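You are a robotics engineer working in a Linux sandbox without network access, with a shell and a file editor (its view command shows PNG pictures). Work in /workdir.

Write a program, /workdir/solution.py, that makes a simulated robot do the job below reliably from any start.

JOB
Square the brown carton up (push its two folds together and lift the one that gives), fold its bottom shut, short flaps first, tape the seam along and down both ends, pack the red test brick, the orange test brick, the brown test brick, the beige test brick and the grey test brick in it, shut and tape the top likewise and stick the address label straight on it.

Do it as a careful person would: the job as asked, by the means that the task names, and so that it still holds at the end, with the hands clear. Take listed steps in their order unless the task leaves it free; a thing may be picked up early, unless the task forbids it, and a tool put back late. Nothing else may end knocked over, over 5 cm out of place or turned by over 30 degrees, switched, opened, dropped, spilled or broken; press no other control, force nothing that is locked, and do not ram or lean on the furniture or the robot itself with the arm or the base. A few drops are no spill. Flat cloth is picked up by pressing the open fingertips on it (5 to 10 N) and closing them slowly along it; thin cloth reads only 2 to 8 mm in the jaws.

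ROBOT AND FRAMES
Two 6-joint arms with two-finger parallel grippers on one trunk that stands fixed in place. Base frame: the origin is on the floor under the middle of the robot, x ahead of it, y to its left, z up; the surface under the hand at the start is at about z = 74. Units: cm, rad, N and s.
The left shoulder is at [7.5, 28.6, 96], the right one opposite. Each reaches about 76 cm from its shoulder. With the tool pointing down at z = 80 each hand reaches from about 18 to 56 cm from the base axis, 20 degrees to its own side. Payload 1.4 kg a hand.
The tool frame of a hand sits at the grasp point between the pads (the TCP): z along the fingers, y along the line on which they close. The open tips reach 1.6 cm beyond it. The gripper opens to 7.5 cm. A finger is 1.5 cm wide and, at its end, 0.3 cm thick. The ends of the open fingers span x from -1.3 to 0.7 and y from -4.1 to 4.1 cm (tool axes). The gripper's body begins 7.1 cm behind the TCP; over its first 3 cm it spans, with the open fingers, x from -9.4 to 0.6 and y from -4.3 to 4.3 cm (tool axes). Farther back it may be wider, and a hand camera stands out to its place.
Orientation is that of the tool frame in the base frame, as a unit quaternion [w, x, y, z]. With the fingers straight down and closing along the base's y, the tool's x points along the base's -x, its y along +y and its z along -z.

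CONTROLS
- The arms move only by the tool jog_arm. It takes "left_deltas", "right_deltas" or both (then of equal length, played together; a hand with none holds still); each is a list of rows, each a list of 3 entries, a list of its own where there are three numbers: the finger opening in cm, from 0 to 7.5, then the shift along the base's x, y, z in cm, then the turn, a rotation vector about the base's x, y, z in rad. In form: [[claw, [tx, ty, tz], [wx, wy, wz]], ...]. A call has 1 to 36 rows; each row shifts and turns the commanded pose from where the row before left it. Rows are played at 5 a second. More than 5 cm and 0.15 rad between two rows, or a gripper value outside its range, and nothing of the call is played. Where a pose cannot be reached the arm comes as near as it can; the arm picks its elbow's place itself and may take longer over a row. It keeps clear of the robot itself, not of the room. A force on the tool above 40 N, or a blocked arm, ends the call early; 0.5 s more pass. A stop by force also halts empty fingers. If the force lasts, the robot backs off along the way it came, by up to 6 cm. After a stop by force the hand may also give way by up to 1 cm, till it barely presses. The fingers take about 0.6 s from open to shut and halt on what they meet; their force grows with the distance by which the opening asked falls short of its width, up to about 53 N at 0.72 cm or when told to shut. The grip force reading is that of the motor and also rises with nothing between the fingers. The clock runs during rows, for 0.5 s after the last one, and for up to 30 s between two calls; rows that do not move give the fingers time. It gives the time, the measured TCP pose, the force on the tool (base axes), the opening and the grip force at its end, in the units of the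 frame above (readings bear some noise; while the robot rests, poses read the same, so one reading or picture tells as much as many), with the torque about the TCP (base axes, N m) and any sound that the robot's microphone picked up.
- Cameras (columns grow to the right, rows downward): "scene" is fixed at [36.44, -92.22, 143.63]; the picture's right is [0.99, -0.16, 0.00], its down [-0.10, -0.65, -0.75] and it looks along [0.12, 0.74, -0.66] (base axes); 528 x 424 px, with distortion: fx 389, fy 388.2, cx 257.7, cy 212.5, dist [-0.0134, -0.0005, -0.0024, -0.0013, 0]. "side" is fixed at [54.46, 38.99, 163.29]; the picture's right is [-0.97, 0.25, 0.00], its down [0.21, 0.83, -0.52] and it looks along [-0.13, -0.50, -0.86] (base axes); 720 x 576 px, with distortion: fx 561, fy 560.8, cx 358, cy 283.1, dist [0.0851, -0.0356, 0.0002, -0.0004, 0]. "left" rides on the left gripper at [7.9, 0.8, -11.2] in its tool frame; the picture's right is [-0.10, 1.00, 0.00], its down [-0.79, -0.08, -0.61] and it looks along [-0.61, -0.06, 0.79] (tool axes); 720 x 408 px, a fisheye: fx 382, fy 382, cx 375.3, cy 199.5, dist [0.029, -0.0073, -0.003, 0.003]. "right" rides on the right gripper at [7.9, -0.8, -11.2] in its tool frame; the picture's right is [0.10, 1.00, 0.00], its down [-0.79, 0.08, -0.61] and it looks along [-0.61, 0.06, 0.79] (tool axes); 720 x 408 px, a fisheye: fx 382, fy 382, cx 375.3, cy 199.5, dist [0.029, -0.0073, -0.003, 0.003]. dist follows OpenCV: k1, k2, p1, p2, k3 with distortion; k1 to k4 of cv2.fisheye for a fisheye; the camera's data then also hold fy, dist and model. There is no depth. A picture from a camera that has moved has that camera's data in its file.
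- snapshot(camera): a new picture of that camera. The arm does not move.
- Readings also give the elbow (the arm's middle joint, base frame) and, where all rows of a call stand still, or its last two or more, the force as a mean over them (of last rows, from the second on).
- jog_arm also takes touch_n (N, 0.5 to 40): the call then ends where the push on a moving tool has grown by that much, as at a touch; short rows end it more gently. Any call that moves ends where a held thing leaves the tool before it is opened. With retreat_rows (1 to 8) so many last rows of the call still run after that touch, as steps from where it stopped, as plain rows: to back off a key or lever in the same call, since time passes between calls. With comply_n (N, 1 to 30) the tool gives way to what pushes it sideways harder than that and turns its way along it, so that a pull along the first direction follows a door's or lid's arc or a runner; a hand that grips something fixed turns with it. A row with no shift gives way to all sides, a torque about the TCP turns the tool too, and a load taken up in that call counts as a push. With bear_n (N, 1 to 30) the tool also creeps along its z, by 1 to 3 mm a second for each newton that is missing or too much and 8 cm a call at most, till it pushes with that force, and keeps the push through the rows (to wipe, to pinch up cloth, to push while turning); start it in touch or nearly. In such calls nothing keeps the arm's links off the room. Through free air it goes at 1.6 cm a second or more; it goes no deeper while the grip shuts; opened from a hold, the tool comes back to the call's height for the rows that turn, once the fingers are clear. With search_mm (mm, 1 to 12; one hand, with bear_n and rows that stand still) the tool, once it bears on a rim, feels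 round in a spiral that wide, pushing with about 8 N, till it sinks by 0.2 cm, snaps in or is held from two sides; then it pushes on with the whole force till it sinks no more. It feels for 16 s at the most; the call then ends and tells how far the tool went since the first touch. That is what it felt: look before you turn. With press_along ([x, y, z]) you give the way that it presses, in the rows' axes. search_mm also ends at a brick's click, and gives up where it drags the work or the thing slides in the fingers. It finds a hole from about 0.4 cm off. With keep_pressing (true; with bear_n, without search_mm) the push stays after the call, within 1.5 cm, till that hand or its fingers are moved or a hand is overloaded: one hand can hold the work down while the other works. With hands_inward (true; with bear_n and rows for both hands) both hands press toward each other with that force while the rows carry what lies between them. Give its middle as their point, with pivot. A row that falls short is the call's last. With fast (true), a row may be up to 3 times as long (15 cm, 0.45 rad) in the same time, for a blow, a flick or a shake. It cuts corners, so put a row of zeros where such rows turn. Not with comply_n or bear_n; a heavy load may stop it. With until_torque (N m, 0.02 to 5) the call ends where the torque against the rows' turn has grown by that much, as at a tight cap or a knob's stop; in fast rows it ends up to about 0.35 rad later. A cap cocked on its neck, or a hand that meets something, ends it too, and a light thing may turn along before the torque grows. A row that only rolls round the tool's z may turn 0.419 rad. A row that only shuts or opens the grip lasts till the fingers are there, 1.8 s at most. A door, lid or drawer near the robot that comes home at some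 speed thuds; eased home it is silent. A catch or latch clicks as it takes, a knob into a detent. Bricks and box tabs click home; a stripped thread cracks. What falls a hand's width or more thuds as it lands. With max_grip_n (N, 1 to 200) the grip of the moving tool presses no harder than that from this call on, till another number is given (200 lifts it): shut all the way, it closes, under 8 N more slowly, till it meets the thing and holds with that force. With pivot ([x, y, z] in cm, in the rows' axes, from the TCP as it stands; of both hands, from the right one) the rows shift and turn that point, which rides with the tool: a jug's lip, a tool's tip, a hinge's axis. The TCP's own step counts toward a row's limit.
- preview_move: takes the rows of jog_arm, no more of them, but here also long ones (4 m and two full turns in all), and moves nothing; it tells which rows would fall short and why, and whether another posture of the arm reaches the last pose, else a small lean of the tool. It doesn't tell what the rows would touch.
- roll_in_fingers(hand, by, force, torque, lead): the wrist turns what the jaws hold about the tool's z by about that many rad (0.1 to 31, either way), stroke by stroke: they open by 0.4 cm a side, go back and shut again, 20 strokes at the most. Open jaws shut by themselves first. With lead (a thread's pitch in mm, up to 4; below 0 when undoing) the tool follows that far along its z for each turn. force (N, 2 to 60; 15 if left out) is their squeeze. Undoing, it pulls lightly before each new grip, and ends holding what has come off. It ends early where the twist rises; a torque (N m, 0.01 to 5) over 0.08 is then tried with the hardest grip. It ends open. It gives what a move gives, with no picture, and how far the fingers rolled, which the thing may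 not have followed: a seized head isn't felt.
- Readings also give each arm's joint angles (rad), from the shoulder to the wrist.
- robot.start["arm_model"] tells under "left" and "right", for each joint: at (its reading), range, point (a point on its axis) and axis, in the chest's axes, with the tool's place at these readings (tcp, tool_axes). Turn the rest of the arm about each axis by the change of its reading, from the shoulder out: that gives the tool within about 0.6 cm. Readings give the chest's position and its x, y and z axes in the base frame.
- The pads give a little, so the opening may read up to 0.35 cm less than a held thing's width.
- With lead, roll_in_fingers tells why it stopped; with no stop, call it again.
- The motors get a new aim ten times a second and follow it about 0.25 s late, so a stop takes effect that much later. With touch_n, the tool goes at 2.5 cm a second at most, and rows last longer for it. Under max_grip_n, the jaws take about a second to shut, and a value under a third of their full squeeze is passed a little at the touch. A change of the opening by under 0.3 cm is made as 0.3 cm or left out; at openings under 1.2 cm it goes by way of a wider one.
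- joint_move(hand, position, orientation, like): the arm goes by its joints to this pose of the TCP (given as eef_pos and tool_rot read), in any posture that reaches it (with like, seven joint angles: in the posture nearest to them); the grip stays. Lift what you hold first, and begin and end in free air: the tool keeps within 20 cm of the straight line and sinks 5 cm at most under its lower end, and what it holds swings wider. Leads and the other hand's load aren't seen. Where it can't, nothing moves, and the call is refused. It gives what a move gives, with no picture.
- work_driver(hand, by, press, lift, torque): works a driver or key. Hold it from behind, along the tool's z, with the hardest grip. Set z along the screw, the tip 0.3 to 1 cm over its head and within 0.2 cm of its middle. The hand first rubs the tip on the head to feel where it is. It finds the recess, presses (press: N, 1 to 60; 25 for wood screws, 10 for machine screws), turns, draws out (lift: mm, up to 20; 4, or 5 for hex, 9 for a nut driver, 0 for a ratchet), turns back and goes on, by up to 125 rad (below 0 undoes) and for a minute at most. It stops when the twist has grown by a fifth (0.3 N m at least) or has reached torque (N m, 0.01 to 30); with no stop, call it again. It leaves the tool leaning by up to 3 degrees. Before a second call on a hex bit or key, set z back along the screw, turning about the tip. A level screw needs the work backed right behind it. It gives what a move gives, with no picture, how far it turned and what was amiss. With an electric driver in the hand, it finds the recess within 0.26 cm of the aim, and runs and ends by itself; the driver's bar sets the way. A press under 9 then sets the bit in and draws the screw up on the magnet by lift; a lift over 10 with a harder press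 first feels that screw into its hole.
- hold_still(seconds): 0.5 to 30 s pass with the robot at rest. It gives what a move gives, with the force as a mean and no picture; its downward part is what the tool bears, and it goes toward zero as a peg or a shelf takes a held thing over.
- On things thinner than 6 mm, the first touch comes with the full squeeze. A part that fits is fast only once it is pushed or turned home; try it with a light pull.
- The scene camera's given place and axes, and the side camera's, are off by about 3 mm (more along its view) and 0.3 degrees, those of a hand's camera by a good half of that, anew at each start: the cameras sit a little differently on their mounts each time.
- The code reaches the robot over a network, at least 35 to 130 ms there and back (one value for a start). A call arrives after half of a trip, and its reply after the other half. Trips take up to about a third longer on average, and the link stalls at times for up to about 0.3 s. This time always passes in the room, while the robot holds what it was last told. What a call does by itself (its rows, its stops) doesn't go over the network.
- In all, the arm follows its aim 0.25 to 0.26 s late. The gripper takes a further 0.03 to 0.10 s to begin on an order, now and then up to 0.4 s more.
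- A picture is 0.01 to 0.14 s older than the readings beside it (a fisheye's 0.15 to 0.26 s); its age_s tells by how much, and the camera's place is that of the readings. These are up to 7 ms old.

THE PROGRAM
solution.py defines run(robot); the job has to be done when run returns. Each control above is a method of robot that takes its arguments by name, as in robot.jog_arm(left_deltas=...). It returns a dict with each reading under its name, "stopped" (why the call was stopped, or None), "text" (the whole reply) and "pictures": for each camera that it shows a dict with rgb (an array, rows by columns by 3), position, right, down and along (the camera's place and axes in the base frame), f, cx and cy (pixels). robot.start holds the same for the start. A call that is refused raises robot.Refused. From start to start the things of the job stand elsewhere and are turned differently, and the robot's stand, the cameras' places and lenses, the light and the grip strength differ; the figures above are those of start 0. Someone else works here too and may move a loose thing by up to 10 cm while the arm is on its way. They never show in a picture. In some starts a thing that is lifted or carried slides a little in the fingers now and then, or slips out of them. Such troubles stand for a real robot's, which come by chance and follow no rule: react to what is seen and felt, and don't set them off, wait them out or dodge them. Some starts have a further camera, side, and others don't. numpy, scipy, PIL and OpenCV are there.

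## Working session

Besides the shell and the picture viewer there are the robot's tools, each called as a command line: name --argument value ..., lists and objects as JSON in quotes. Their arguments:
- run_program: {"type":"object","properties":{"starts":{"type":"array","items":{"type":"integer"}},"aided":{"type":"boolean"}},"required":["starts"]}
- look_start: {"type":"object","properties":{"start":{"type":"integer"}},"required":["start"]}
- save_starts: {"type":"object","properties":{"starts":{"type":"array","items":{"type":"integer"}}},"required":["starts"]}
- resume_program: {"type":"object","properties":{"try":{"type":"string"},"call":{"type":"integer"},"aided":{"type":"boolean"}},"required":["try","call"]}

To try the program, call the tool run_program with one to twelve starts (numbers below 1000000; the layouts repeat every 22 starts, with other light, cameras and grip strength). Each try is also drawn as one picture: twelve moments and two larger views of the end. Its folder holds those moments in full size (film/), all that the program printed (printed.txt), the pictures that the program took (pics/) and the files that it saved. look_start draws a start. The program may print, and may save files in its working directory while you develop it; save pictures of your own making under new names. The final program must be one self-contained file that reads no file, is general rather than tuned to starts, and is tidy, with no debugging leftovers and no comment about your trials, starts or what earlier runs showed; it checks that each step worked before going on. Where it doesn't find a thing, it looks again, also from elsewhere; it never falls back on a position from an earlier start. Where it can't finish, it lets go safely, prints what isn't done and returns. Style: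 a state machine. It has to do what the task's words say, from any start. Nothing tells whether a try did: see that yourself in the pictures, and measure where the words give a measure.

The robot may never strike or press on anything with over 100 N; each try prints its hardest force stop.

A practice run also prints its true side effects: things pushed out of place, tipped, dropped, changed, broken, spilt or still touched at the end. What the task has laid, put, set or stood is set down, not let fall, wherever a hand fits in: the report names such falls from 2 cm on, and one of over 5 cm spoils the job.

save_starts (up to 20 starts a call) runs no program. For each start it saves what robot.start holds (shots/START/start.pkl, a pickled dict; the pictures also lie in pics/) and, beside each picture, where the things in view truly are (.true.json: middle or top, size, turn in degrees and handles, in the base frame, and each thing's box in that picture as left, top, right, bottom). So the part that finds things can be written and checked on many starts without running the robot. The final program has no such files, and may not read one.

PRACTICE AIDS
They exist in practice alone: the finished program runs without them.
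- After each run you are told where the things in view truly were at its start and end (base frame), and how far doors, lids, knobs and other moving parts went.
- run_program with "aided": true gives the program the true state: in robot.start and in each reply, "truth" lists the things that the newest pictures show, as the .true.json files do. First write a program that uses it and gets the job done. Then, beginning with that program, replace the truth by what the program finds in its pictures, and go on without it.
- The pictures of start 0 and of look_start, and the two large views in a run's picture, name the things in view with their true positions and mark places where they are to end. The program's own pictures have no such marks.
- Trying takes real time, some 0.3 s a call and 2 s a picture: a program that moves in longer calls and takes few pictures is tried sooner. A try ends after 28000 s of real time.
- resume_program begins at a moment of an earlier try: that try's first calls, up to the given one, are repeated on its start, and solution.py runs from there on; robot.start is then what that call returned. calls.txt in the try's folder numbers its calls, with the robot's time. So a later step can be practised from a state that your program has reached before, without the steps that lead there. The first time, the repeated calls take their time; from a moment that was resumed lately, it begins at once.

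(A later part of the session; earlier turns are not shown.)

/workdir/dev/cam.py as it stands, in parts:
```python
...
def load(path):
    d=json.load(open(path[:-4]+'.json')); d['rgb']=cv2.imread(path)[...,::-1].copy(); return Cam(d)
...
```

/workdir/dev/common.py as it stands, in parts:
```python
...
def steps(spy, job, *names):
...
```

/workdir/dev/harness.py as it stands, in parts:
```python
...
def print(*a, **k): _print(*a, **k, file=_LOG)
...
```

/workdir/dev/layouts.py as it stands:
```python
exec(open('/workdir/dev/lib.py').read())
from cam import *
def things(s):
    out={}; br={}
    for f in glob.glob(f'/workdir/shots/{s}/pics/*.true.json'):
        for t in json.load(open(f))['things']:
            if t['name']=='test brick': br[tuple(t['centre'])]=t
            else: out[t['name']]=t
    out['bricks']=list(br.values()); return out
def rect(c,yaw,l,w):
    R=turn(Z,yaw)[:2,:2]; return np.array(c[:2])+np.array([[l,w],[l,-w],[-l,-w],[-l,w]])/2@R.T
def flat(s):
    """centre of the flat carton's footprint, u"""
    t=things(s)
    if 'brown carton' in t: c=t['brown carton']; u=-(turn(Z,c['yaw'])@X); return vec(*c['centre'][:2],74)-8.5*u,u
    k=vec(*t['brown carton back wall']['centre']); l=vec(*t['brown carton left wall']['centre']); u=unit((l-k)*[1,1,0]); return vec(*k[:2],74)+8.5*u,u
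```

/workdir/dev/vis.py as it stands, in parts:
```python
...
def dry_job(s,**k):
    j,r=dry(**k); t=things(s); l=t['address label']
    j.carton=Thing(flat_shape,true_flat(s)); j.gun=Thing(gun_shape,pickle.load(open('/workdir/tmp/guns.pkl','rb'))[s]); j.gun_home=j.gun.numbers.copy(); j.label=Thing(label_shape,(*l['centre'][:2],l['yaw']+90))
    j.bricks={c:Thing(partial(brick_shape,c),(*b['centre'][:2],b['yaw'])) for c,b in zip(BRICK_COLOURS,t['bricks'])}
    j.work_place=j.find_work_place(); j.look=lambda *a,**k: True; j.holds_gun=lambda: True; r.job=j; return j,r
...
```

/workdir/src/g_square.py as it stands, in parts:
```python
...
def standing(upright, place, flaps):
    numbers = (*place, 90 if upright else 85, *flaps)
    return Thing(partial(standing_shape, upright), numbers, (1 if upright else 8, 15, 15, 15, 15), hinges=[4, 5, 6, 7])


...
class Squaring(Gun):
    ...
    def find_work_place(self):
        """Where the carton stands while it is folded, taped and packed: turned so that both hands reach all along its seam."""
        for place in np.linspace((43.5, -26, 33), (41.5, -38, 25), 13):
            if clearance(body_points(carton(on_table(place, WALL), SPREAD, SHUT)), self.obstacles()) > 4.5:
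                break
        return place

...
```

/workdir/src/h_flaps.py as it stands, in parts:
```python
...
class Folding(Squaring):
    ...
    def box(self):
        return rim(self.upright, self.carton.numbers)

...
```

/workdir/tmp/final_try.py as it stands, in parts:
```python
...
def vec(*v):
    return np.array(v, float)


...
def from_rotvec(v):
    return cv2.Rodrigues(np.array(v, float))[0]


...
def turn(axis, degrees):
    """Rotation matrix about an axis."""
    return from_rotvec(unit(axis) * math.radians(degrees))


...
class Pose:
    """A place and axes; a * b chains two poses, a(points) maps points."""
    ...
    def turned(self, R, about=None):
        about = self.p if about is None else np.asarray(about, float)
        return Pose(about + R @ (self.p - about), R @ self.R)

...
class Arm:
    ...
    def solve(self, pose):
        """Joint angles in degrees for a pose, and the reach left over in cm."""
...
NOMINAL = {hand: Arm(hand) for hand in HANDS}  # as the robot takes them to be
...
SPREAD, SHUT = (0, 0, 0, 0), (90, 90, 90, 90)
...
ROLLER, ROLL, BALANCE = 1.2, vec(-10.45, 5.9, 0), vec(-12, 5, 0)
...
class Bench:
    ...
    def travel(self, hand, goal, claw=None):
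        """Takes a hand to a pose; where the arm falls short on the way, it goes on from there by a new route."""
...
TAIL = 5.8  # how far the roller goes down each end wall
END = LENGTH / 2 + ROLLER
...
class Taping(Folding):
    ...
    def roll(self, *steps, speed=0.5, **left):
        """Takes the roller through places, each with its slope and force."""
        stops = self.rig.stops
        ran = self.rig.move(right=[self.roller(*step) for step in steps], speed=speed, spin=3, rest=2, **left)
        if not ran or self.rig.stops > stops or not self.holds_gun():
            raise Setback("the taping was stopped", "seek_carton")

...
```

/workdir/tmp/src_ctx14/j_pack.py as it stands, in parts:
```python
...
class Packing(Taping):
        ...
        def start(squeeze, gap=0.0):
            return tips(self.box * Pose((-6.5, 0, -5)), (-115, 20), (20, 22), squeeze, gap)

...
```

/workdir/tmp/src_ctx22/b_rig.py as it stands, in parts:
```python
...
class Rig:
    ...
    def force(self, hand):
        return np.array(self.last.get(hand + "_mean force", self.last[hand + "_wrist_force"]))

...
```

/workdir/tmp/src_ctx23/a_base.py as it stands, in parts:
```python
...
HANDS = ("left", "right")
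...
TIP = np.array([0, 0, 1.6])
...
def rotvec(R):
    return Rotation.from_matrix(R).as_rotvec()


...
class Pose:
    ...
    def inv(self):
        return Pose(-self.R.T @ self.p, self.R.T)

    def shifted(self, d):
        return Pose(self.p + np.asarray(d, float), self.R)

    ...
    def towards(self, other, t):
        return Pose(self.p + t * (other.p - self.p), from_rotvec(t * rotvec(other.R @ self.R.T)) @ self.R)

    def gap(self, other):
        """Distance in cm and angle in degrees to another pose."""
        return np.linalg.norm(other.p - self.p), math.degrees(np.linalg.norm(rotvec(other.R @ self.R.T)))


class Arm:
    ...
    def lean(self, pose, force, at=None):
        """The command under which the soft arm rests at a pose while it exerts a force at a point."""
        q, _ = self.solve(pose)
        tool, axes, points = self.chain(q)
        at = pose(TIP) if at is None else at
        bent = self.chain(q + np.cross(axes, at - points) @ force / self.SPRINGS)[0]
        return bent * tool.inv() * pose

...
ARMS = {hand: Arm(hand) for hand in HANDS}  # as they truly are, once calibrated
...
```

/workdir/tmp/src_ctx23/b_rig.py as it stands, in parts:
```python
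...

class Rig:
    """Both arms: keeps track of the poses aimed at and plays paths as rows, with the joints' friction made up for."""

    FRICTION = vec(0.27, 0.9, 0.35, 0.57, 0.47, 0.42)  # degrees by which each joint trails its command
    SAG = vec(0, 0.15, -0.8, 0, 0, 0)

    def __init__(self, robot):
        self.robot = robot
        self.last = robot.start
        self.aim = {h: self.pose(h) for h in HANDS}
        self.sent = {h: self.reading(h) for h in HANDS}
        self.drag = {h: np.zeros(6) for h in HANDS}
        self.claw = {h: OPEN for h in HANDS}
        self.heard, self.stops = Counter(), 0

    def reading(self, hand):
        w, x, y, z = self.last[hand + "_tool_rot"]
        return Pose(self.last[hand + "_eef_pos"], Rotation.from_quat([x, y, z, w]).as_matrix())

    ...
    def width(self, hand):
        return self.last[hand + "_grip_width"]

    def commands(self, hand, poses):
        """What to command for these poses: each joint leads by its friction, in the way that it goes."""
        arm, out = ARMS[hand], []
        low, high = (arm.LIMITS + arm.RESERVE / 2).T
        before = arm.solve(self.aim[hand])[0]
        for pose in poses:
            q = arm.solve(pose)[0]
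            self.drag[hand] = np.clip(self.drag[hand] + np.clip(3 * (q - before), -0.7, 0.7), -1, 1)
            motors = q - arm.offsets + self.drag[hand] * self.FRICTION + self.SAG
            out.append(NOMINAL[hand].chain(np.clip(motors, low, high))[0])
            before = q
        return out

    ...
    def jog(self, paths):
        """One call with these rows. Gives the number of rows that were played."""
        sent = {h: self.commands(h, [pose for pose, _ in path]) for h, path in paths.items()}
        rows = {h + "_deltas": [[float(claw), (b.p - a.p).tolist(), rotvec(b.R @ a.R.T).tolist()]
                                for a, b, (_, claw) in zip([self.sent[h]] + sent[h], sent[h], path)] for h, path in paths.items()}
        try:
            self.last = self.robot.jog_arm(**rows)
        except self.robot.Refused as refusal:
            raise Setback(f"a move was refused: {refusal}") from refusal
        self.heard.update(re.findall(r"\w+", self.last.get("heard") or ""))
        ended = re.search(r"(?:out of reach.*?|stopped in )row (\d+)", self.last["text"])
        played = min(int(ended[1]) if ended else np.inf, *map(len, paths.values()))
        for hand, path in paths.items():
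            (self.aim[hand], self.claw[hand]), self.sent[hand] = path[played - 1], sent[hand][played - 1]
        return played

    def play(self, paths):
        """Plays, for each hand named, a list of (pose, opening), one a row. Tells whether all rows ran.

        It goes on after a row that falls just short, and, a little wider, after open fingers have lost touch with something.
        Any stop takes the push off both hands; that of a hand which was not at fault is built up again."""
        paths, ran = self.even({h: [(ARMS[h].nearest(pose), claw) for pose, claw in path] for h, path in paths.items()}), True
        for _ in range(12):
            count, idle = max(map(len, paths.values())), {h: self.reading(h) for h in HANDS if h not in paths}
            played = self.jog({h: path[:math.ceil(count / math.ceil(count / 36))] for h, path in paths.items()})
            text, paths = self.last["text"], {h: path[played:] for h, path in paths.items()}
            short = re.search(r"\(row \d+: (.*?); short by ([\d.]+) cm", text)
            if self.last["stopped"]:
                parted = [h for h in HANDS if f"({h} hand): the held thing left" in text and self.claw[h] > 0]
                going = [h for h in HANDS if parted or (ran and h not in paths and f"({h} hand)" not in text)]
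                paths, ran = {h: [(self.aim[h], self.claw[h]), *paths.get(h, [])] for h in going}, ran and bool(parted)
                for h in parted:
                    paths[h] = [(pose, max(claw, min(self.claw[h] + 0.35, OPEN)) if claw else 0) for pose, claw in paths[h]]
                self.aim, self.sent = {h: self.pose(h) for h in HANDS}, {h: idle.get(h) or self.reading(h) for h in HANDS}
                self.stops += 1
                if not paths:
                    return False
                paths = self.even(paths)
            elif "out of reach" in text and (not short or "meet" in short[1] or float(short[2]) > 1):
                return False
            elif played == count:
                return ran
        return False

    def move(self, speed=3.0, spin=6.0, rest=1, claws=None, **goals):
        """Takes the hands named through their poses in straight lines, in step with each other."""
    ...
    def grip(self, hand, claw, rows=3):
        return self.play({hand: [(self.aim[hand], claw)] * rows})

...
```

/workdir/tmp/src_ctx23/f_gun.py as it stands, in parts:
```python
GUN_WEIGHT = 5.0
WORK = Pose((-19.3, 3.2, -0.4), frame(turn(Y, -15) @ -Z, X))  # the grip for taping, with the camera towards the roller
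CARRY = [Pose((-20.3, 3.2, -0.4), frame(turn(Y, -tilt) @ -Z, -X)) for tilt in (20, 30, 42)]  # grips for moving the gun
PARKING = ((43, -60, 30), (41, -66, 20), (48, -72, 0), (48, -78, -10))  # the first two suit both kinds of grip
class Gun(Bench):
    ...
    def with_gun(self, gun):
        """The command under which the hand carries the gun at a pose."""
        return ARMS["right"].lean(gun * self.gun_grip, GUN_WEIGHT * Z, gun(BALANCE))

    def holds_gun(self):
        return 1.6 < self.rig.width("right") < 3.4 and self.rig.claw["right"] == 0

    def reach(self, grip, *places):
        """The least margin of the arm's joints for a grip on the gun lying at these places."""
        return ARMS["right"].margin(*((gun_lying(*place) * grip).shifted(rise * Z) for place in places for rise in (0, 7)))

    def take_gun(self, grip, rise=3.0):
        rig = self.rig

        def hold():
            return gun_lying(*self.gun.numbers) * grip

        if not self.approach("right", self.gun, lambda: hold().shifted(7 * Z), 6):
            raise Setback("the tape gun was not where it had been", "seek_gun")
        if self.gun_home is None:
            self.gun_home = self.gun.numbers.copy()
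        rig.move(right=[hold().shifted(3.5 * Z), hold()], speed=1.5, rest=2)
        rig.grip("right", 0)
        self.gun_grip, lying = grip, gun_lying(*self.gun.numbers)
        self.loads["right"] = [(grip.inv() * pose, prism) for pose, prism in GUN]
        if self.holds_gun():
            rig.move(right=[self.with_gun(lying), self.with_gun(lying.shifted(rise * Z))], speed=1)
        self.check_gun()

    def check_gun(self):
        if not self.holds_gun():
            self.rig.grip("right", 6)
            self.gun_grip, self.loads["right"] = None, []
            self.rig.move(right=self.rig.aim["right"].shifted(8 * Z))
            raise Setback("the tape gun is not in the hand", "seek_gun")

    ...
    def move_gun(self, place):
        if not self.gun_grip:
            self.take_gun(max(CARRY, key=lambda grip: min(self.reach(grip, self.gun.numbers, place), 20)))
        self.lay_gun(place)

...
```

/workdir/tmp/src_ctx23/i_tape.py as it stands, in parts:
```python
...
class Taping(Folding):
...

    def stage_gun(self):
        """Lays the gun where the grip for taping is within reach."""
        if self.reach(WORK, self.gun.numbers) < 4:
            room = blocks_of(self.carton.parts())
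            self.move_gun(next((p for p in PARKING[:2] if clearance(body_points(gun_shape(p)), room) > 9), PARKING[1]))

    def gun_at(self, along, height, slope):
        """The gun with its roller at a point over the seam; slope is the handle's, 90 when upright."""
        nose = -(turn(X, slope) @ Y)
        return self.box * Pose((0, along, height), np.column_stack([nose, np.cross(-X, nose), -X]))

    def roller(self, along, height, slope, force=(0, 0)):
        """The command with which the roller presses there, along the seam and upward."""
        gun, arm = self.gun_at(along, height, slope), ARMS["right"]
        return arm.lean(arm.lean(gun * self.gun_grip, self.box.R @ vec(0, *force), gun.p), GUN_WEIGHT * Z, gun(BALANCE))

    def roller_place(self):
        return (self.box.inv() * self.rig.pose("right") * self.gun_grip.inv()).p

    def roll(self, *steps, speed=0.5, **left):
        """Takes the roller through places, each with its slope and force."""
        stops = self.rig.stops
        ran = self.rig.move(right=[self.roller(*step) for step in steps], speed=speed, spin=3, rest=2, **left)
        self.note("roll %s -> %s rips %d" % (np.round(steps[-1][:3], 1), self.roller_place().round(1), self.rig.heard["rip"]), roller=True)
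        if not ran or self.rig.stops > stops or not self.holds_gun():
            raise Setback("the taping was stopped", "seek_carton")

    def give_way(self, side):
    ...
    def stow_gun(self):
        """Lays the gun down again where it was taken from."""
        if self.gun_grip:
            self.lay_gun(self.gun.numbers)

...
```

```bash
cd /workdir; python3 - <<'E'
def sub(f,a,b):
    s=open(f).read(); assert s.count(a)==1,(f,a,s.count(a)); open(f,'w').write(s.replace(a,b))
b='src/b_rig.py'
sub(b,'''        self.heard, self.stops = Counter(), 0
''','''        self.hanging = {h: (0, TIP) for h in HANDS}  # the weight that hangs in each hand, and its centre in the hand's frame
        self.heard, self.stops = Counter(), 0
''')
sub(b,'''    def commands(self, hand, poses):
''','''    def stopped_at(self, hand):
        """Where a hand was when a call was stopped; what hangs in it has drawn it down since."""
        (weight, centre), reading = self.hanging[hand], self.reading(hand)
        return ARMS[hand].lean(reading, weight * (self.width(hand) > 1) * Z, reading(centre))

    def commands(self, hand, poses):
''')
sub(b,'''        sent = {h: self.commands(h, [pose for pose, _ in path]) for h, path in paths.items()}
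        rows = {h + "_deltas": [[float(claw), (b.p - a.p).tolist(), rotvec(b.R @ a.R.T).tolist()]
                                for a, b, (_, claw) in zip([self.sent[h]] + sent[h], sent[h], path)] for h, path in paths.items()}
''','''        sent = {h: list(accumulate(self.commands(h, [pose for pose, _ in path]), one_row, initial=self.sent[h])) for h, path in paths.items()}
        rows = {h + "_deltas": [[float(claw), (b.p - a.p).tolist(), rotvec(b.R @ a.R.T).tolist()]
                                for a, b, (_, claw) in zip(sent[h], sent[h][1:], path)] for h, path in paths.items()}
''')
sub(b,"path[played - 1], sent[hand][played - 1]","path[played - 1], sent[hand][played]")
sub(b,'''class Rig:
''','''def one_row(start, goal):
    """The goal, or as much of the way to it as one row may take."""
    share = 1 / max(np.divide(start.gap(goal), (4.9, 8.4)).max(), 1)
    return start.towards(goal, share) if share < 1 else goal


class Rig:
''')
sub(b,"{h: idle.get(h) or self.reading(h) for h in HANDS}","{h: idle.get(h) or self.stopped_at(h) for h in HANDS}")
f='src/f_gun.py'
sub(f,'''    def reach(self, grip, *places):''','''    def hang_gun(self, weight=GUN_WEIGHT):
        self.rig.hanging["right"] = weight, self.gun_grip.inv()(BALANCE)

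    def let_gun_go(self):
        self.hang_gun(0)
        self.rig.grip("right", 6)
        self.gun_grip, self.loads["right"] = None, []

    def reach(self, grip, *places):''')
sub(f,'''        if self.holds_gun():
            rig.move(right=[self.with_gun(lying)''','''        if self.holds_gun():
            self.hang_gun()
            rig.move(right=[self.with_gun(lying)''')
sub(f,'''            self.rig.grip("right", 6)
            self.gun_grip, self.loads["right"] = None, []
            self.rig.move(''','''            self.let_gun_go()
            self.rig.move(''')
sub(f,'''        rig.grip("right", 6)
        self.gun_grip, self.loads["right"] = None, []
        rig.move(right=rig.aim["right"].shifted(7''','''        self.let_gun_go()
        rig.move(right=rig.aim["right"].shifted(7''')
t='src/i_tape.py'
sub(t,'''    def stage_gun(self):
        """Lays the gun where the grip for taping is within reach."""
        if self.reach(WORK, self.gun.numbers) < 4:''','''    def stage_gun(self, margin=4):
        """Lays the gun where the grip for taping is within reach."""
        if self.reach(WORK, self.gun.numbers) < margin:''')
sub(t,'''        if not self.gun_grip:
            self.take_gun(WORK)
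''','''        if self.loads["right"] and not self.for_taping():
            self.stow_gun()
        if not self.gun_grip:
            self.stage_gun(-1)
            self.take_gun(WORK)
'''.replace('''        if self.loads["right"] and not self.for_taping():
            self.stow_gun()
''','''        if self.gun_grip in CARRY:
            self.stow_gun()
'''))
sub(t,'''        """Takes the roller through places, each with its slope and force."""
        stops = self.rig.stops
        ran = self.rig.move(right=[self.roller(*step) for step in steps], speed=speed, spin=3, rest=2, **left)
''','''        """Takes the roller through places, each with its slope and force.

        The left fingers may lose touch with the carton for a moment, which does no harm while the roller keeps to its way."""
        stops, (along, height, *_) = self.rig.stops, steps[-1]
        self.hang_gun(0 if 1 < height < 1.5 else GUN_WEIGHT)
        ran = self.rig.move(right=[self.roller(*step) for step in steps], speed=speed, spin=3, rest=2, **left)
''')
sub(t,'''        if not ran or self.rig.stops > stops or not self.holds_gun():
''','''        strayed = self.rig.stops > stops and np.greater(abs(self.roller_place() - (0, along, height)), (2, 3, 2)).any()
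        if not ran or strayed or not self.holds_gun():
''')
E
sed -n 1,22p src/a_base.py; grep -n "class Pose" -A48 src/a_base.py; grep -n "played" src/b_rig.py; grep -c "tape gun is not in the hand" runs/0[6-8]*/log.txt runs/08[46]*/printed.txt | grep -v ":0"; cat > tmp/t101.py <<'E'
exec(open('/workdir/dev/vis.py').read())
j,r=dry_job(13); j.work_place=j.find_work_place(); j.gun_grip=WORK
for up in (False,True):
    j.upright=up; j.carton=standing(up,j.work_place,SHUT)
    for st in ((-15.6,-5.8,107),(13.6,-3,40)):
        P=j.gun_at(*st)*WORK; Q=j.with_gun(j.gun_at(*st)); print(up,st,(j.box.inv()*Q*WORK.inv()).p-(0,*st[:2]), Q.gap(P))
for p in ((66,-70,60),(60,-62,50),(58,-60,80),(55,-55,0),*PARKING):
    print(p, round(j.reach(WORK,p),1), [round(j.reach(g,p),1) for g in CARRY])
E
python3 tmp/t101.py 2>&1 | tail -14
```

```text
"""Sets a flat carton up, tapes its bottom, packs five bricks in it, tapes its top and sticks the label on.

Job, at the end, is the state machine. Its states are methods of the classes before it, in the order of the work. Each
finds its things afresh in pictures, checks its outcome by pictures or readings, and raises a Setback if that is amiss.
The arms are soft, so a force is exerted by commanding a pose beyond the contact (Arm.lean). Lengths are in cm, angles in
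degrees and forces in N.
"""
import itertools
import math
import re
from collections import Counter
from contextlib import suppress
from functools import lru_cache, partial

import cv2
import numpy as np
from scipy.optimize import least_squares
from scipy.spatial.transform import Rotation

X, Y, Z = np.eye(3)
HANDS = ("left", "right")
OPEN = 7.5
60:class Pose:
61-    """A place and axes; a * b chains two poses, a(points) maps points."""
62-
63-    def __init__(self, p=(0, 0, 0), R=None):
64-        self.p = np.array(p, float)
65-        self.R = np.eye(3) if R is None else np.array(R, float)
66-
67-    def __mul__(self, other):
68-        return Pose(self.p + self.R @ other.p, self.R @ other.R)
69-
70-    def __call__(self, points):
71-        return np.asarray(points, float) @ self.R.T + self.p
72-
73-    def inv(self):
74-        return Pose(-self.R.T @ self.p, self.R.T)
75-
76-    def shifted(self, d):
77-        return Pose(self.p + np.asarray(d, float), self.R)
78-
79-    def turned(self, R, about=None):
80-        about = self.p if about is None else np.asarray(about, float)
81-        return Pose(about + R @ (self.p - about), R @ self.R)
82-
83-    def towards(self, other, t):
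84-        return Pose(self.p + t * (other.p - self.p), from_rotvec(t * rotvec(other.R @ self.R.T)) @ self.R)
85-
86-    def gap(self, other):
87-        """Distance in cm and angle in degrees to another pose."""
88-        return np.linalg.norm(other.p - self.p), math.degrees(np.linalg.norm(rotvec(other.R @ self.R.T)))
89-
90-
91-class Arm:
92-    """The six joints of one arm in closed form; the left arm mirrors the right."""
93-
94-    LIMITS = np.array([[-148, 173], [-88, 118], [14, 175], [-88, 88], [2, 178], [-118, 118]], float)
95-    RESERVE = np.array([[3, -3], [3, -3], [12, -3], [3, -3], [3, -3], [3, -3]], float)
96-    SPRINGS = np.radians([8000, 8000, 8000, 1000, 1000, 1000])  # N cm per degree
97-    UPPER, FORE, FORE_TILT, WRIST, HAND, OFFSET = 26.4, 25.22, 13.76, 7.4, 16.63, 4.4
98-
99-    def __init__(self, hand, error=np.zeros(9)):
100-        self.sign = 1 if hand == "right" else -1
101-        self.calibrate(error)
102-
103-    def calibrate(self, error):
104-        """error holds the degrees by which each joint stands beyond its reading, then the tool's shift in mid reach."""
105-        self.offsets = np.array(error[:6], float)
106-        self.limits = self.LIMITS + self.offsets[:, None]
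107-        self.base = vec(6, -30 * self.sign, 96)
108-        middle = Pose((38, -18 * self.sign, 85), frame(-Z, -X))
85:        """One call with these rows. Gives the number of rows that were played."""
95:        played = min(int(ended[1]) if ended else np.inf, *map(len, paths.values()))
97:            (self.aim[hand], self.claw[hand]), self.sent[hand] = path[played - 1], sent[hand][played]
98:        return played
108:            played = self.jog({h: path[:math.ceil(count / math.ceil(count / 36))] for h, path in paths.items()})
109:            text, paths = self.last["text"], {h: path[played:] for h, path in paths.items()}
124:            elif played == count:
runs/080_start279/log.txt:1
runs/081_start267/log.txt:1
runs/086_start314/printed.txt:1
runs/086_start321/printed.txt:1
False (-15.6, -5.8, 107) [ 1.11 -1.03  2.53] (np.float64(3.1155071496264597), 5.697039083185093)
False (13.6, -3, 40) [ 0.89 -0.18  2.21] (np.float64(2.2629975036913024), 3.5631111505234156)
True (-15.6, -5.8, 107) [ 1.26 -1.38  2.49] (np.float64(3.085631432717869), 5.655690736822834)
True (13.6, -3, 40) [ 1.02 -0.07  1.98] (np.float64(2.0248678636801483), 3.3900637233378097)
(66, -70, 60) -254.1 [-242.7, -253.2, -268.0]
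(60, -62, 50) -123.9 [-122.2, -124.6, -130.2]
(58, -60, 80) -183.6 [-158.9, -180.1, -206.5]
(55, -55, 0) -21.7 [np.float64(44.6), np.float64(59.4), np.float64(61.7)]
(43, -60, 30) 26.4 [np.float64(25.0), np.float64(25.8), np.float64(24.9)]
(41, -66, 20) 24.1 [np.float64(22.2), np.float64(24.9), np.float64(26.5)]
(48, -72, 0) -1.7 [-4.3, 19.4, 46.8]
(48, -78, -10) -10.1 [-32.6, -4.2, 29.0]
```

```bash
cd /workdir; sed -i 's/list(accumulate(/list(itertools.accumulate(/' src/b_rig.py; for r in 080_start279 081_start267; do grep -B7 -A6 "tape gun is not in the hand" runs/$r/log.txt | cut -c1-260; echo; done; grep -h "right hand): the held thing left" runs/0[5-8]*/log.txt | cut -c1-200 | tail -20; ls runs/086_start314/pics | tail -32 | grep png | tr '\n' ' '; python3 - <<'E'
from PIL import Image
import glob
f=sorted(glob.glob('/workdir/runs/086_start314/pics/*_scene.png')); g=sorted(glob.glob('/workdir/runs/086_start314/pics/*_right.png'))
print(f[-10:],g[-10:])
ims=[Image.open(x).resize((528,424)) for x in (f[-9],f[-8],f[-7])]+[Image.open(x).resize((528,300)) for x in (g[-9],g[-8],g[-7])]
W=Image.new('RGB',(1584,724))
for i,m in enumerate(ims): W.paste(m,(528*(i%3),424*(i//3)))
W.save('/workdir/tmp/v314.png')
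E
```

```text
   TRUE #80 pinched 0.28 kbf -13; lw 81; carton [45.3, -21.0, 74.9] yaw -89.0 tilt 5
   TRUE #82 stood kbf 16; lw 80; carton [37.0, -27.6, 87.6] yaw -57.0 tilt 90
   look [(89, 'scene'), (90, 'left'), (91, 'right')] (False,) True 315/336 [ 44.2 -24.9  32.1  81.4   6.2   4.1   0.3  -1.5] moved [ 0.7  1.1 -0.9]
   TRUE #91 inspected kbf 4; lw 80; carton [36.1, -28.1, 87.6] yaw -57.0 tilt 90
== stage_gun t202 from #91 real 382 cpu 36
   look [(95, 'right')] gun_shape True 60/70 [ 48.2 -72.   -0. ] moved [0.2 0.2 0.1]
#98 t218 jog r p[ 39.9 -75.3  83. ] F[-0.  0. -0.] w0.00 stopped in row 9 (right hand): the held thing left the tool; the commanded pose is now the measured one
stage_gun: the tape gun is not in the hand
== seek_gun t221 from #101 real 407 cpu 36
== stage_gun t226 from #106 real 420 cpu 39
   look [(109, 'right')] gun_shape True 55/70 [ 47.9 -72.2  -1.2] moved [-0.6 -0.5 -0.9]
   look [(118, 'right')] gun_shape True 60/70 [ 43.1 -60.3  29.7] moved [ 0.1 -0.3 -0.3]
== crease_flaps t248 from #118 real 457 cpu 39
   look [(122, 'scene'), (123, 'left'), (124, 'right')] (False,) True 307/319 [ 44.2 -24.8  32.3  80.8   5.7   3.4   0.2  -1.2] moved [0.1 0.1 0.2]

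   TRUE #610 inspected ktf 90; ftf 90; ltf 90; lw 89; rtf 90; carton [52.4, -20.5, 79.2] yaw -58.0 tilt 90; pe gun [41.2, -63.7, 76.9] yaw 27.0 tilt 0
   look [(611, 'scene'), (612, 'left'), (613, 'right')] stuck_label True 113/123 [ 47.7 -23.  -59.9] moved [-0.3  0.2 -1.7]
   TRUE #613 label on top [ 3.4  0.3 -1.7] ktf 90; ftf 90; ltf 90; lw 89; rtf 90; carton [52.4, -20.5, 79.2] yaw -58.0 tilt 90; pe gun [41.2, -63.7, 76.9] yaw 27.0 tilt 0
== return_gun t1332 from #613 real 2532 cpu 112
   TRUE #613 gun home [0. 0. 0.] 1.5 ktf 90; ftf 90; ltf 90; lw 89; rtf 90; carton [52.4, -20.5, 79.2] yaw -58.0 tilt 90; pe gun [41.2, -63.7, 76.9] yaw 27.0 tilt 0
   look [(616, 'right')] gun_shape True 56/69 [ 43.7 -61.2  26.8] moved [-0.2 -0.3 -0.5]
#619 t1345 jog r p[ 36.3 -69.7  81.6] F[ 1.  1. -1.] w0.00 stopped in row 8 (right hand): the held thing left the tool; the commanded pose is now the measured one
return_gun: the tape gun is not in the hand
== seek_gun t1348 from #622 real 2549 cpu 112
== return_gun t1352 from #627 real 2561 cpu 115
   TRUE #627 gun home [0. 0. 0.] 1.5 ktf 90; ftf 90; ltf 90; lw 89; rtf 90; carton [52.4, -20.5, 79.2] yaw -58.0 tilt 90; pe gun [41.7, -65.3, 76.9] yaw 29.0 tilt 0
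   look [(630, 'right')] gun_shape True 56/70 [ 44.3 -62.5  28.6] moved [ 0.2 -0.  -0.3]
   look [(639, 'right')] gun_shape True 59/70 [ 56.9 -60.1  10.1] moved [-0.1 -0.2 -0.4]
== END done #639

#498 t1178 jog r p[48.4 -9.7 91.8] F[-10.  -4.  -3.] w0.00 stops so far: 1 // stopped in row 5 (right hand): the held thing left the tool; the commanded pose is now the measured one
#265 t603 jog r p[47.1  4.8 96.5] F[-1.  0. -1.] w0.00 stopped in row 5 (right hand): the held thing left the tool; the commanded pose is now the measured one
#387 t864 jog r p[32.1 12.3 81.7] F[ 1. -0. -1.] w0.00 stops so far: 2 // stopped in row 4 (right hand): the held thing left the tool; the commanded pose is now the measured one
#98 t218 jog r p[ 39.9 -75.3  83. ] F[-0.  0. -0.] w0.00 stopped in row 9 (right hand): the held thing left the tool; the commanded pose is now the measured one
#619 t1345 jog r p[ 36.3 -69.7  81.6] F[ 1.  1. -1.] w0.00 stopped in row 8 (right hand): the held thing left the tool; the commanded pose is now the measured one
#386 t886 jog r p[37.2  1.8 81.2] F[1. 0. 0.] w0.00 stops so far: 1 // stopped in row 4 (right hand): the held thing left the tool; the commanded pose is now the measured one
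320_right.png 323_scene.png 324_left.png 325_right.png 328_scene.png 329_left.png 330_right.png 333_scene.png 334_left.png 335_right.png 338_scene.png 339_left.png 340_right.png 343_scene.png 344_left.png 345_right.png ['/workdir/runs/086_start314/pics/274_scene.png', '/workdir/runs/086_start314/pics/280_scene.png', '/workdir/runs/086_start314/pics/298_scene.png', '/workdir/runs/086_start314/pics/313_scene.png', '/workdir/runs/086_start314/pics/318_scene.png', '/workdir/runs/086_start314/pics/323_scene.png', '/workdir/runs/086_start314/pics/328_scene.png', '/workdir/runs/086_start314/pics/333_scene.png', '/workdir/runs/086_start314/pics/338_scene.png', '/workdir/runs/086_start314/pics/343_scene.png'] ['/workdir/runs/086_start314/pics/282_right.png', '/workdir/runs/086_start314/pics/286_right.png', '/workdir/runs/086_start314/pics/300_right.png', '/workdir/runs/086_start314/pics/315_right.png', '/workdir/runs/086_start314/pics/320_right.png', '/workdir/runs/086_start314/pics/325_right.png', '/workdir/runs/086_start314/pics/330_right.png', '/workdir/runs/086_start314/pics/335_right.png', '/workdir/runs/086_start314/pics/340_right.png', '/workdir/runs/086_start314/pics/345_right.png']
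```

View /workdir/tmp/v314.png

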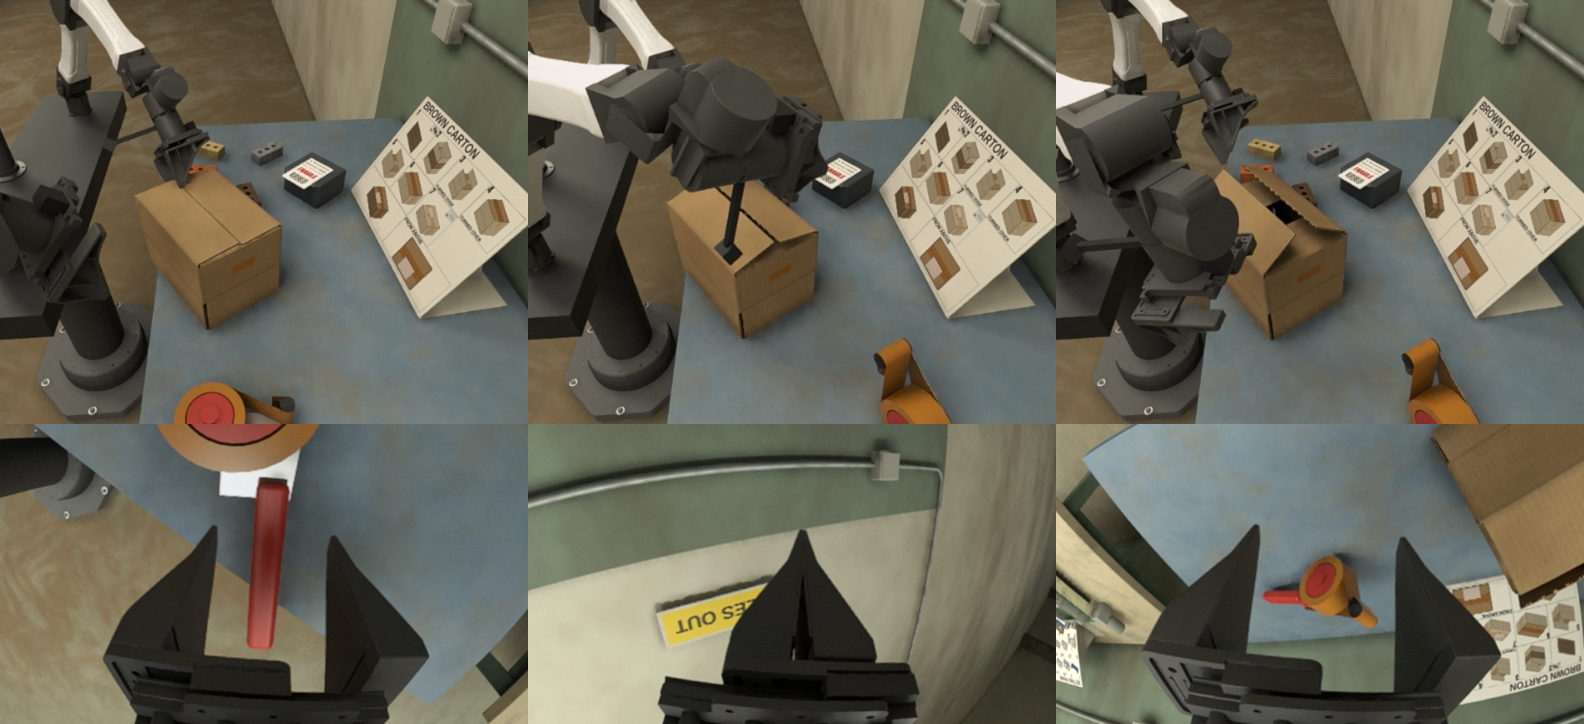

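```bash
cd /workdir; ls runs | sed 's/_.*//' | uniq -c | awk '$1>4' | tail -5; for r in $(ls runs | sed 's/_.*//' | uniq -c | awk '$1>4{print $2}' | tail -2); do for d in runs/${r}_*; do echo $d $(grep -o "real [0-9]*" $d/log.txt | tail -1) $(stat -c %y $d/calls.txt | cut -c12-19); done; done; nproc; dev/final tmp/final_try.py; dev/lint tmp/final_try.py; cat > tmp/t102.py <<'E'
exec(open('/workdir/dev/vis.py').read())
j,r=dry_job(13); j.work_place=j.find_work_place()
print(type(r), [m for m in dir(r) if not m.startswith('_')])
rig=j.rig
print(rig.stopped_at('right').gap(rig.reading('right')))
j.gun_grip=WORK; j.hang_gun(); print(rig.stopped_at('right').gap(rig.reading('right')), j.gun_grip in CARRY, CARRY[1] in CARRY, None in CARRY)
print(rig.move(right=rig.aim['right'].shifted(vec(5,-10,-3))), rig.sent['right'].gap(rig.reading('right')))
rig.sent['right']=rig.sent['right'].shifted(9*Z).turned(turn(X,20))
print(rig.move(right=rig.aim['right'].shifted(vec(5,-10,-3))), rig.sent['right'].gap(rig.commands('right',[rig.aim['right']])[0]))
j.let_gun_go(); print(rig.hanging, j.gun_grip)
j.gun_grip=WORK; j.upright=False; j.carton=standing(False,j.work_place,SHUT); j.holds_gun=lambda: True; j.note=lambda *a,**k: None
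j.travel('right', j.roller(-END-5,2,95)); j.roll((-END - 2, -TAIL, 107), speed=1.5); j.roll((-11.1, 1.37, 86, (0, -8)), (-2, 1.37, 78, (0.5, -8))); print(j.roller_place(), rig.hanging)
print(np.greater(abs(j.roller_place() - (0, -2, 1.37)), (2, 3, 2)))
E
python3 tmp/t102.py 2>&1 | tail -12
```

```text
      7 052
runs/052_start46 00:00:00
runs/052_start49 00:00:00
runs/052_start50 00:00:00
runs/052_start51 00:00:00
runs/052_start55 00:00:00
runs/052_start56 00:00:00
runs/052_start60 00:00:00
2
built tmp/final_try.py 2474 lines
unused top ['run']
undefined hand top
undefined c top
undefined x top
undefined a top
undefined y top
undefined tilt top
unused methods []
attrs never read []
self attrs never set []
unused in fit {'values'}
long lines [296]
<class '__main__.Dry'> ['FRICTION', 'SAG', 'aim', 'calibrate', 'catch_up', 'claw', 'commands', 'even', 'gap', 'glide', 'grip', 'heard', 'job', 'jog', 'joints', 'last', 'm', 'move', 'note', 'out', 'play', 'pose', 'reading', 'reset', 'room', 'rows', 'settle', 'stopped_at', 'stops', 'unwind', 'wait', 'width']
Traceback (most recent call last):
  File "/workdir/tmp/t102.py", line 5, in <module>
    print(rig.stopped_at('right').gap(rig.reading('right')))
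          ~~~~~~~~~~~~~~^^^^^^^^^
  File "<string>", line 56, in stopped_at
AttributeError: 'Dry' object has no attribute 'hanging'
```

```bash
cd /workdir; sed -n 296p tmp/final_try.py; python3 - <<'E'
def sub(f,a,b):
    s=open(f).read(); assert s.count(a)==1,(f,a,s.count(a)); open(f,'w').write(s.replace(a,b))
sub('src/b_rig.py','''        sent = {h: list(itertools.accumulate(self.commands(h, [pose for pose, _ in path]), one_row, initial=self.sent[h])) for h, path in paths.items()}
''','''        wanted = {h: self.commands(h, [pose for pose, _ in path]) for h, path in paths.items()}
        sent = {h: list(itertools.accumulate([self.sent[h], *wanted[h]], one_row)) for h in paths}
''')
E
cat > tmp/t102.py <<'E'
exec(open('/workdir/dev/vis.py').read())
import pickle,glob
j,r=dry_job(13); j.work_place=j.find_work_place()
class Fake:
    class Refused(Exception): pass
    def __init__(s):
        s.start=pickle.load(open(glob.glob('/workdir/shots/13/start.pkl')[0],'rb')); s.st=dict(s.start); s.stop=0
    def jog_arm(s,**rows):
        s.st=dict(s.st); s.st['stopped']=None; s.st['text']=''
        for k,rs in rows.items():
            h=k.split('_')[0]; w,x,y,z=s.st[h+'_tool_rot']; P=Pose(s.st[h+'_eef_pos'],Rotation.from_quat([x,y,z,w]).as_matrix())
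            assert 1<=len(rs)<=36
            if s.stop: rs=rs[:s.stop]
            for c,t,w in rs:
                assert np.linalg.norm(t)<5 and np.linalg.norm(w)<0.15,(t,w); P=Pose(P.p+t,from_rotvec(np.array(w))@P.R)
            s.st[h+'_eef_pos']=P.p; s.st[h+'_tool_rot']=np.roll(Rotation.from_matrix(P.R).as_quat(),1); s.st[h+'_joint angles']=np.insert(np.radians(NOMINAL[h].solve(P)[0]),2,0); s.st[h+'_grip_width']=max(c,2.18)
        if s.stop: s.st['stopped']='x'; s.st['text']='stopped in row %d (left hand): the held thing left the tool'%s.stop; s.stop=0
        print('call',{k:len(v) for k,v in rows.items()}); return s.st
F=Fake(); rig=j.rig=Rig(F)
print(rig.stopped_at('right').gap(rig.reading('right')))
j.gun_grip=WORK; j.hang_gun(); print(rig.stopped_at('right').gap(rig.reading('right')), j.gun_grip in CARRY, CARRY[1] in CARRY, None in CARRY)
print(rig.move(right=rig.aim['right'].shifted(vec(5,-10,-3))), rig.sent['right'].gap(rig.reading('right')))
rig.sent['right']=rig.sent['right'].shifted(9*Z).turned(turn(X,20))
print(rig.move(right=rig.aim['right'].shifted(vec(5,-10,-3))), rig.sent['right'].gap(rig.commands('right',[rig.aim['right']])[0]))
F=Fake(); rig=j.rig=Rig(F); j.let_gun_go(); print(rig.hanging, j.gun_grip)
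j.gun_grip=WORK; rig.claw['right']=0; j.upright=False; j.carton=standing(False,j.work_place,SHUT); j.note=lambda *a,**k: None
j.travel('right', j.roller(-END-5,2,95)); j.roll((-END - 2, -TAIL, 107), speed=1.5); print(j.roller_place()); j.roll((-11.1, 1.37, 86))
F.stop=5
try: j.roll((-11.1, 1.37, 86, (0, -5)), (-2, 1.37, 78, (0.5, -5)))
except Setback as e: print(e)
print(j.roller_place(), rig.hanging, rig.stops, rig.claw)
E
python3 tmp/t102.py 2>&1 | tail -24;  dev/final tmp/final_try.py; dev/lint tmp/final_try.py | tail -2; dev/final; cp solution.py tmp/solution_R7.py
```

```text
        sent = {h: list(itertools.accumulate(self.commands(h, [pose for pose, _ in path]), one_row, initial=self.sent[h])) for h, path in paths.items()}
(np.float64(3.66205343881779e-15), 1.000443779877574e-16)
(np.float64(1.368267859250916), 2.1577103560797304) False True False
call {'right_deltas': 5}
True (np.float64(0.0), 1.9647767745572086e-16)
call {'right_deltas': 5}
True (np.float64(0.0), 0.0)
call {'right_deltas': 3}
{'left': (0, array([0. , 0. , 1.6])), 'right': (0, array([ 7.15, -1.8 ,  1.5 ]))} None
call {'right_deltas': 27}
call {'right_deltas': 9}
[  1.14 -16.8   -3.66]
call {'right_deltas': 32}
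call {'right_deltas': 34}
call {'left_deltas': 30, 'right_deltas': 30}
[ 0.42 -1.78  2.29] {'left': (0, array([0. , 0. , 1.6])), 'right': (0, array([ 7.15, -1.8 ,  1.5 ]))} 1 {'left': 7.5, 'right': 0}
built tmp/final_try.py 2475 lines
unused in fit {'values'}
long lines []
built /workdir/solution.py 2475 lines
```

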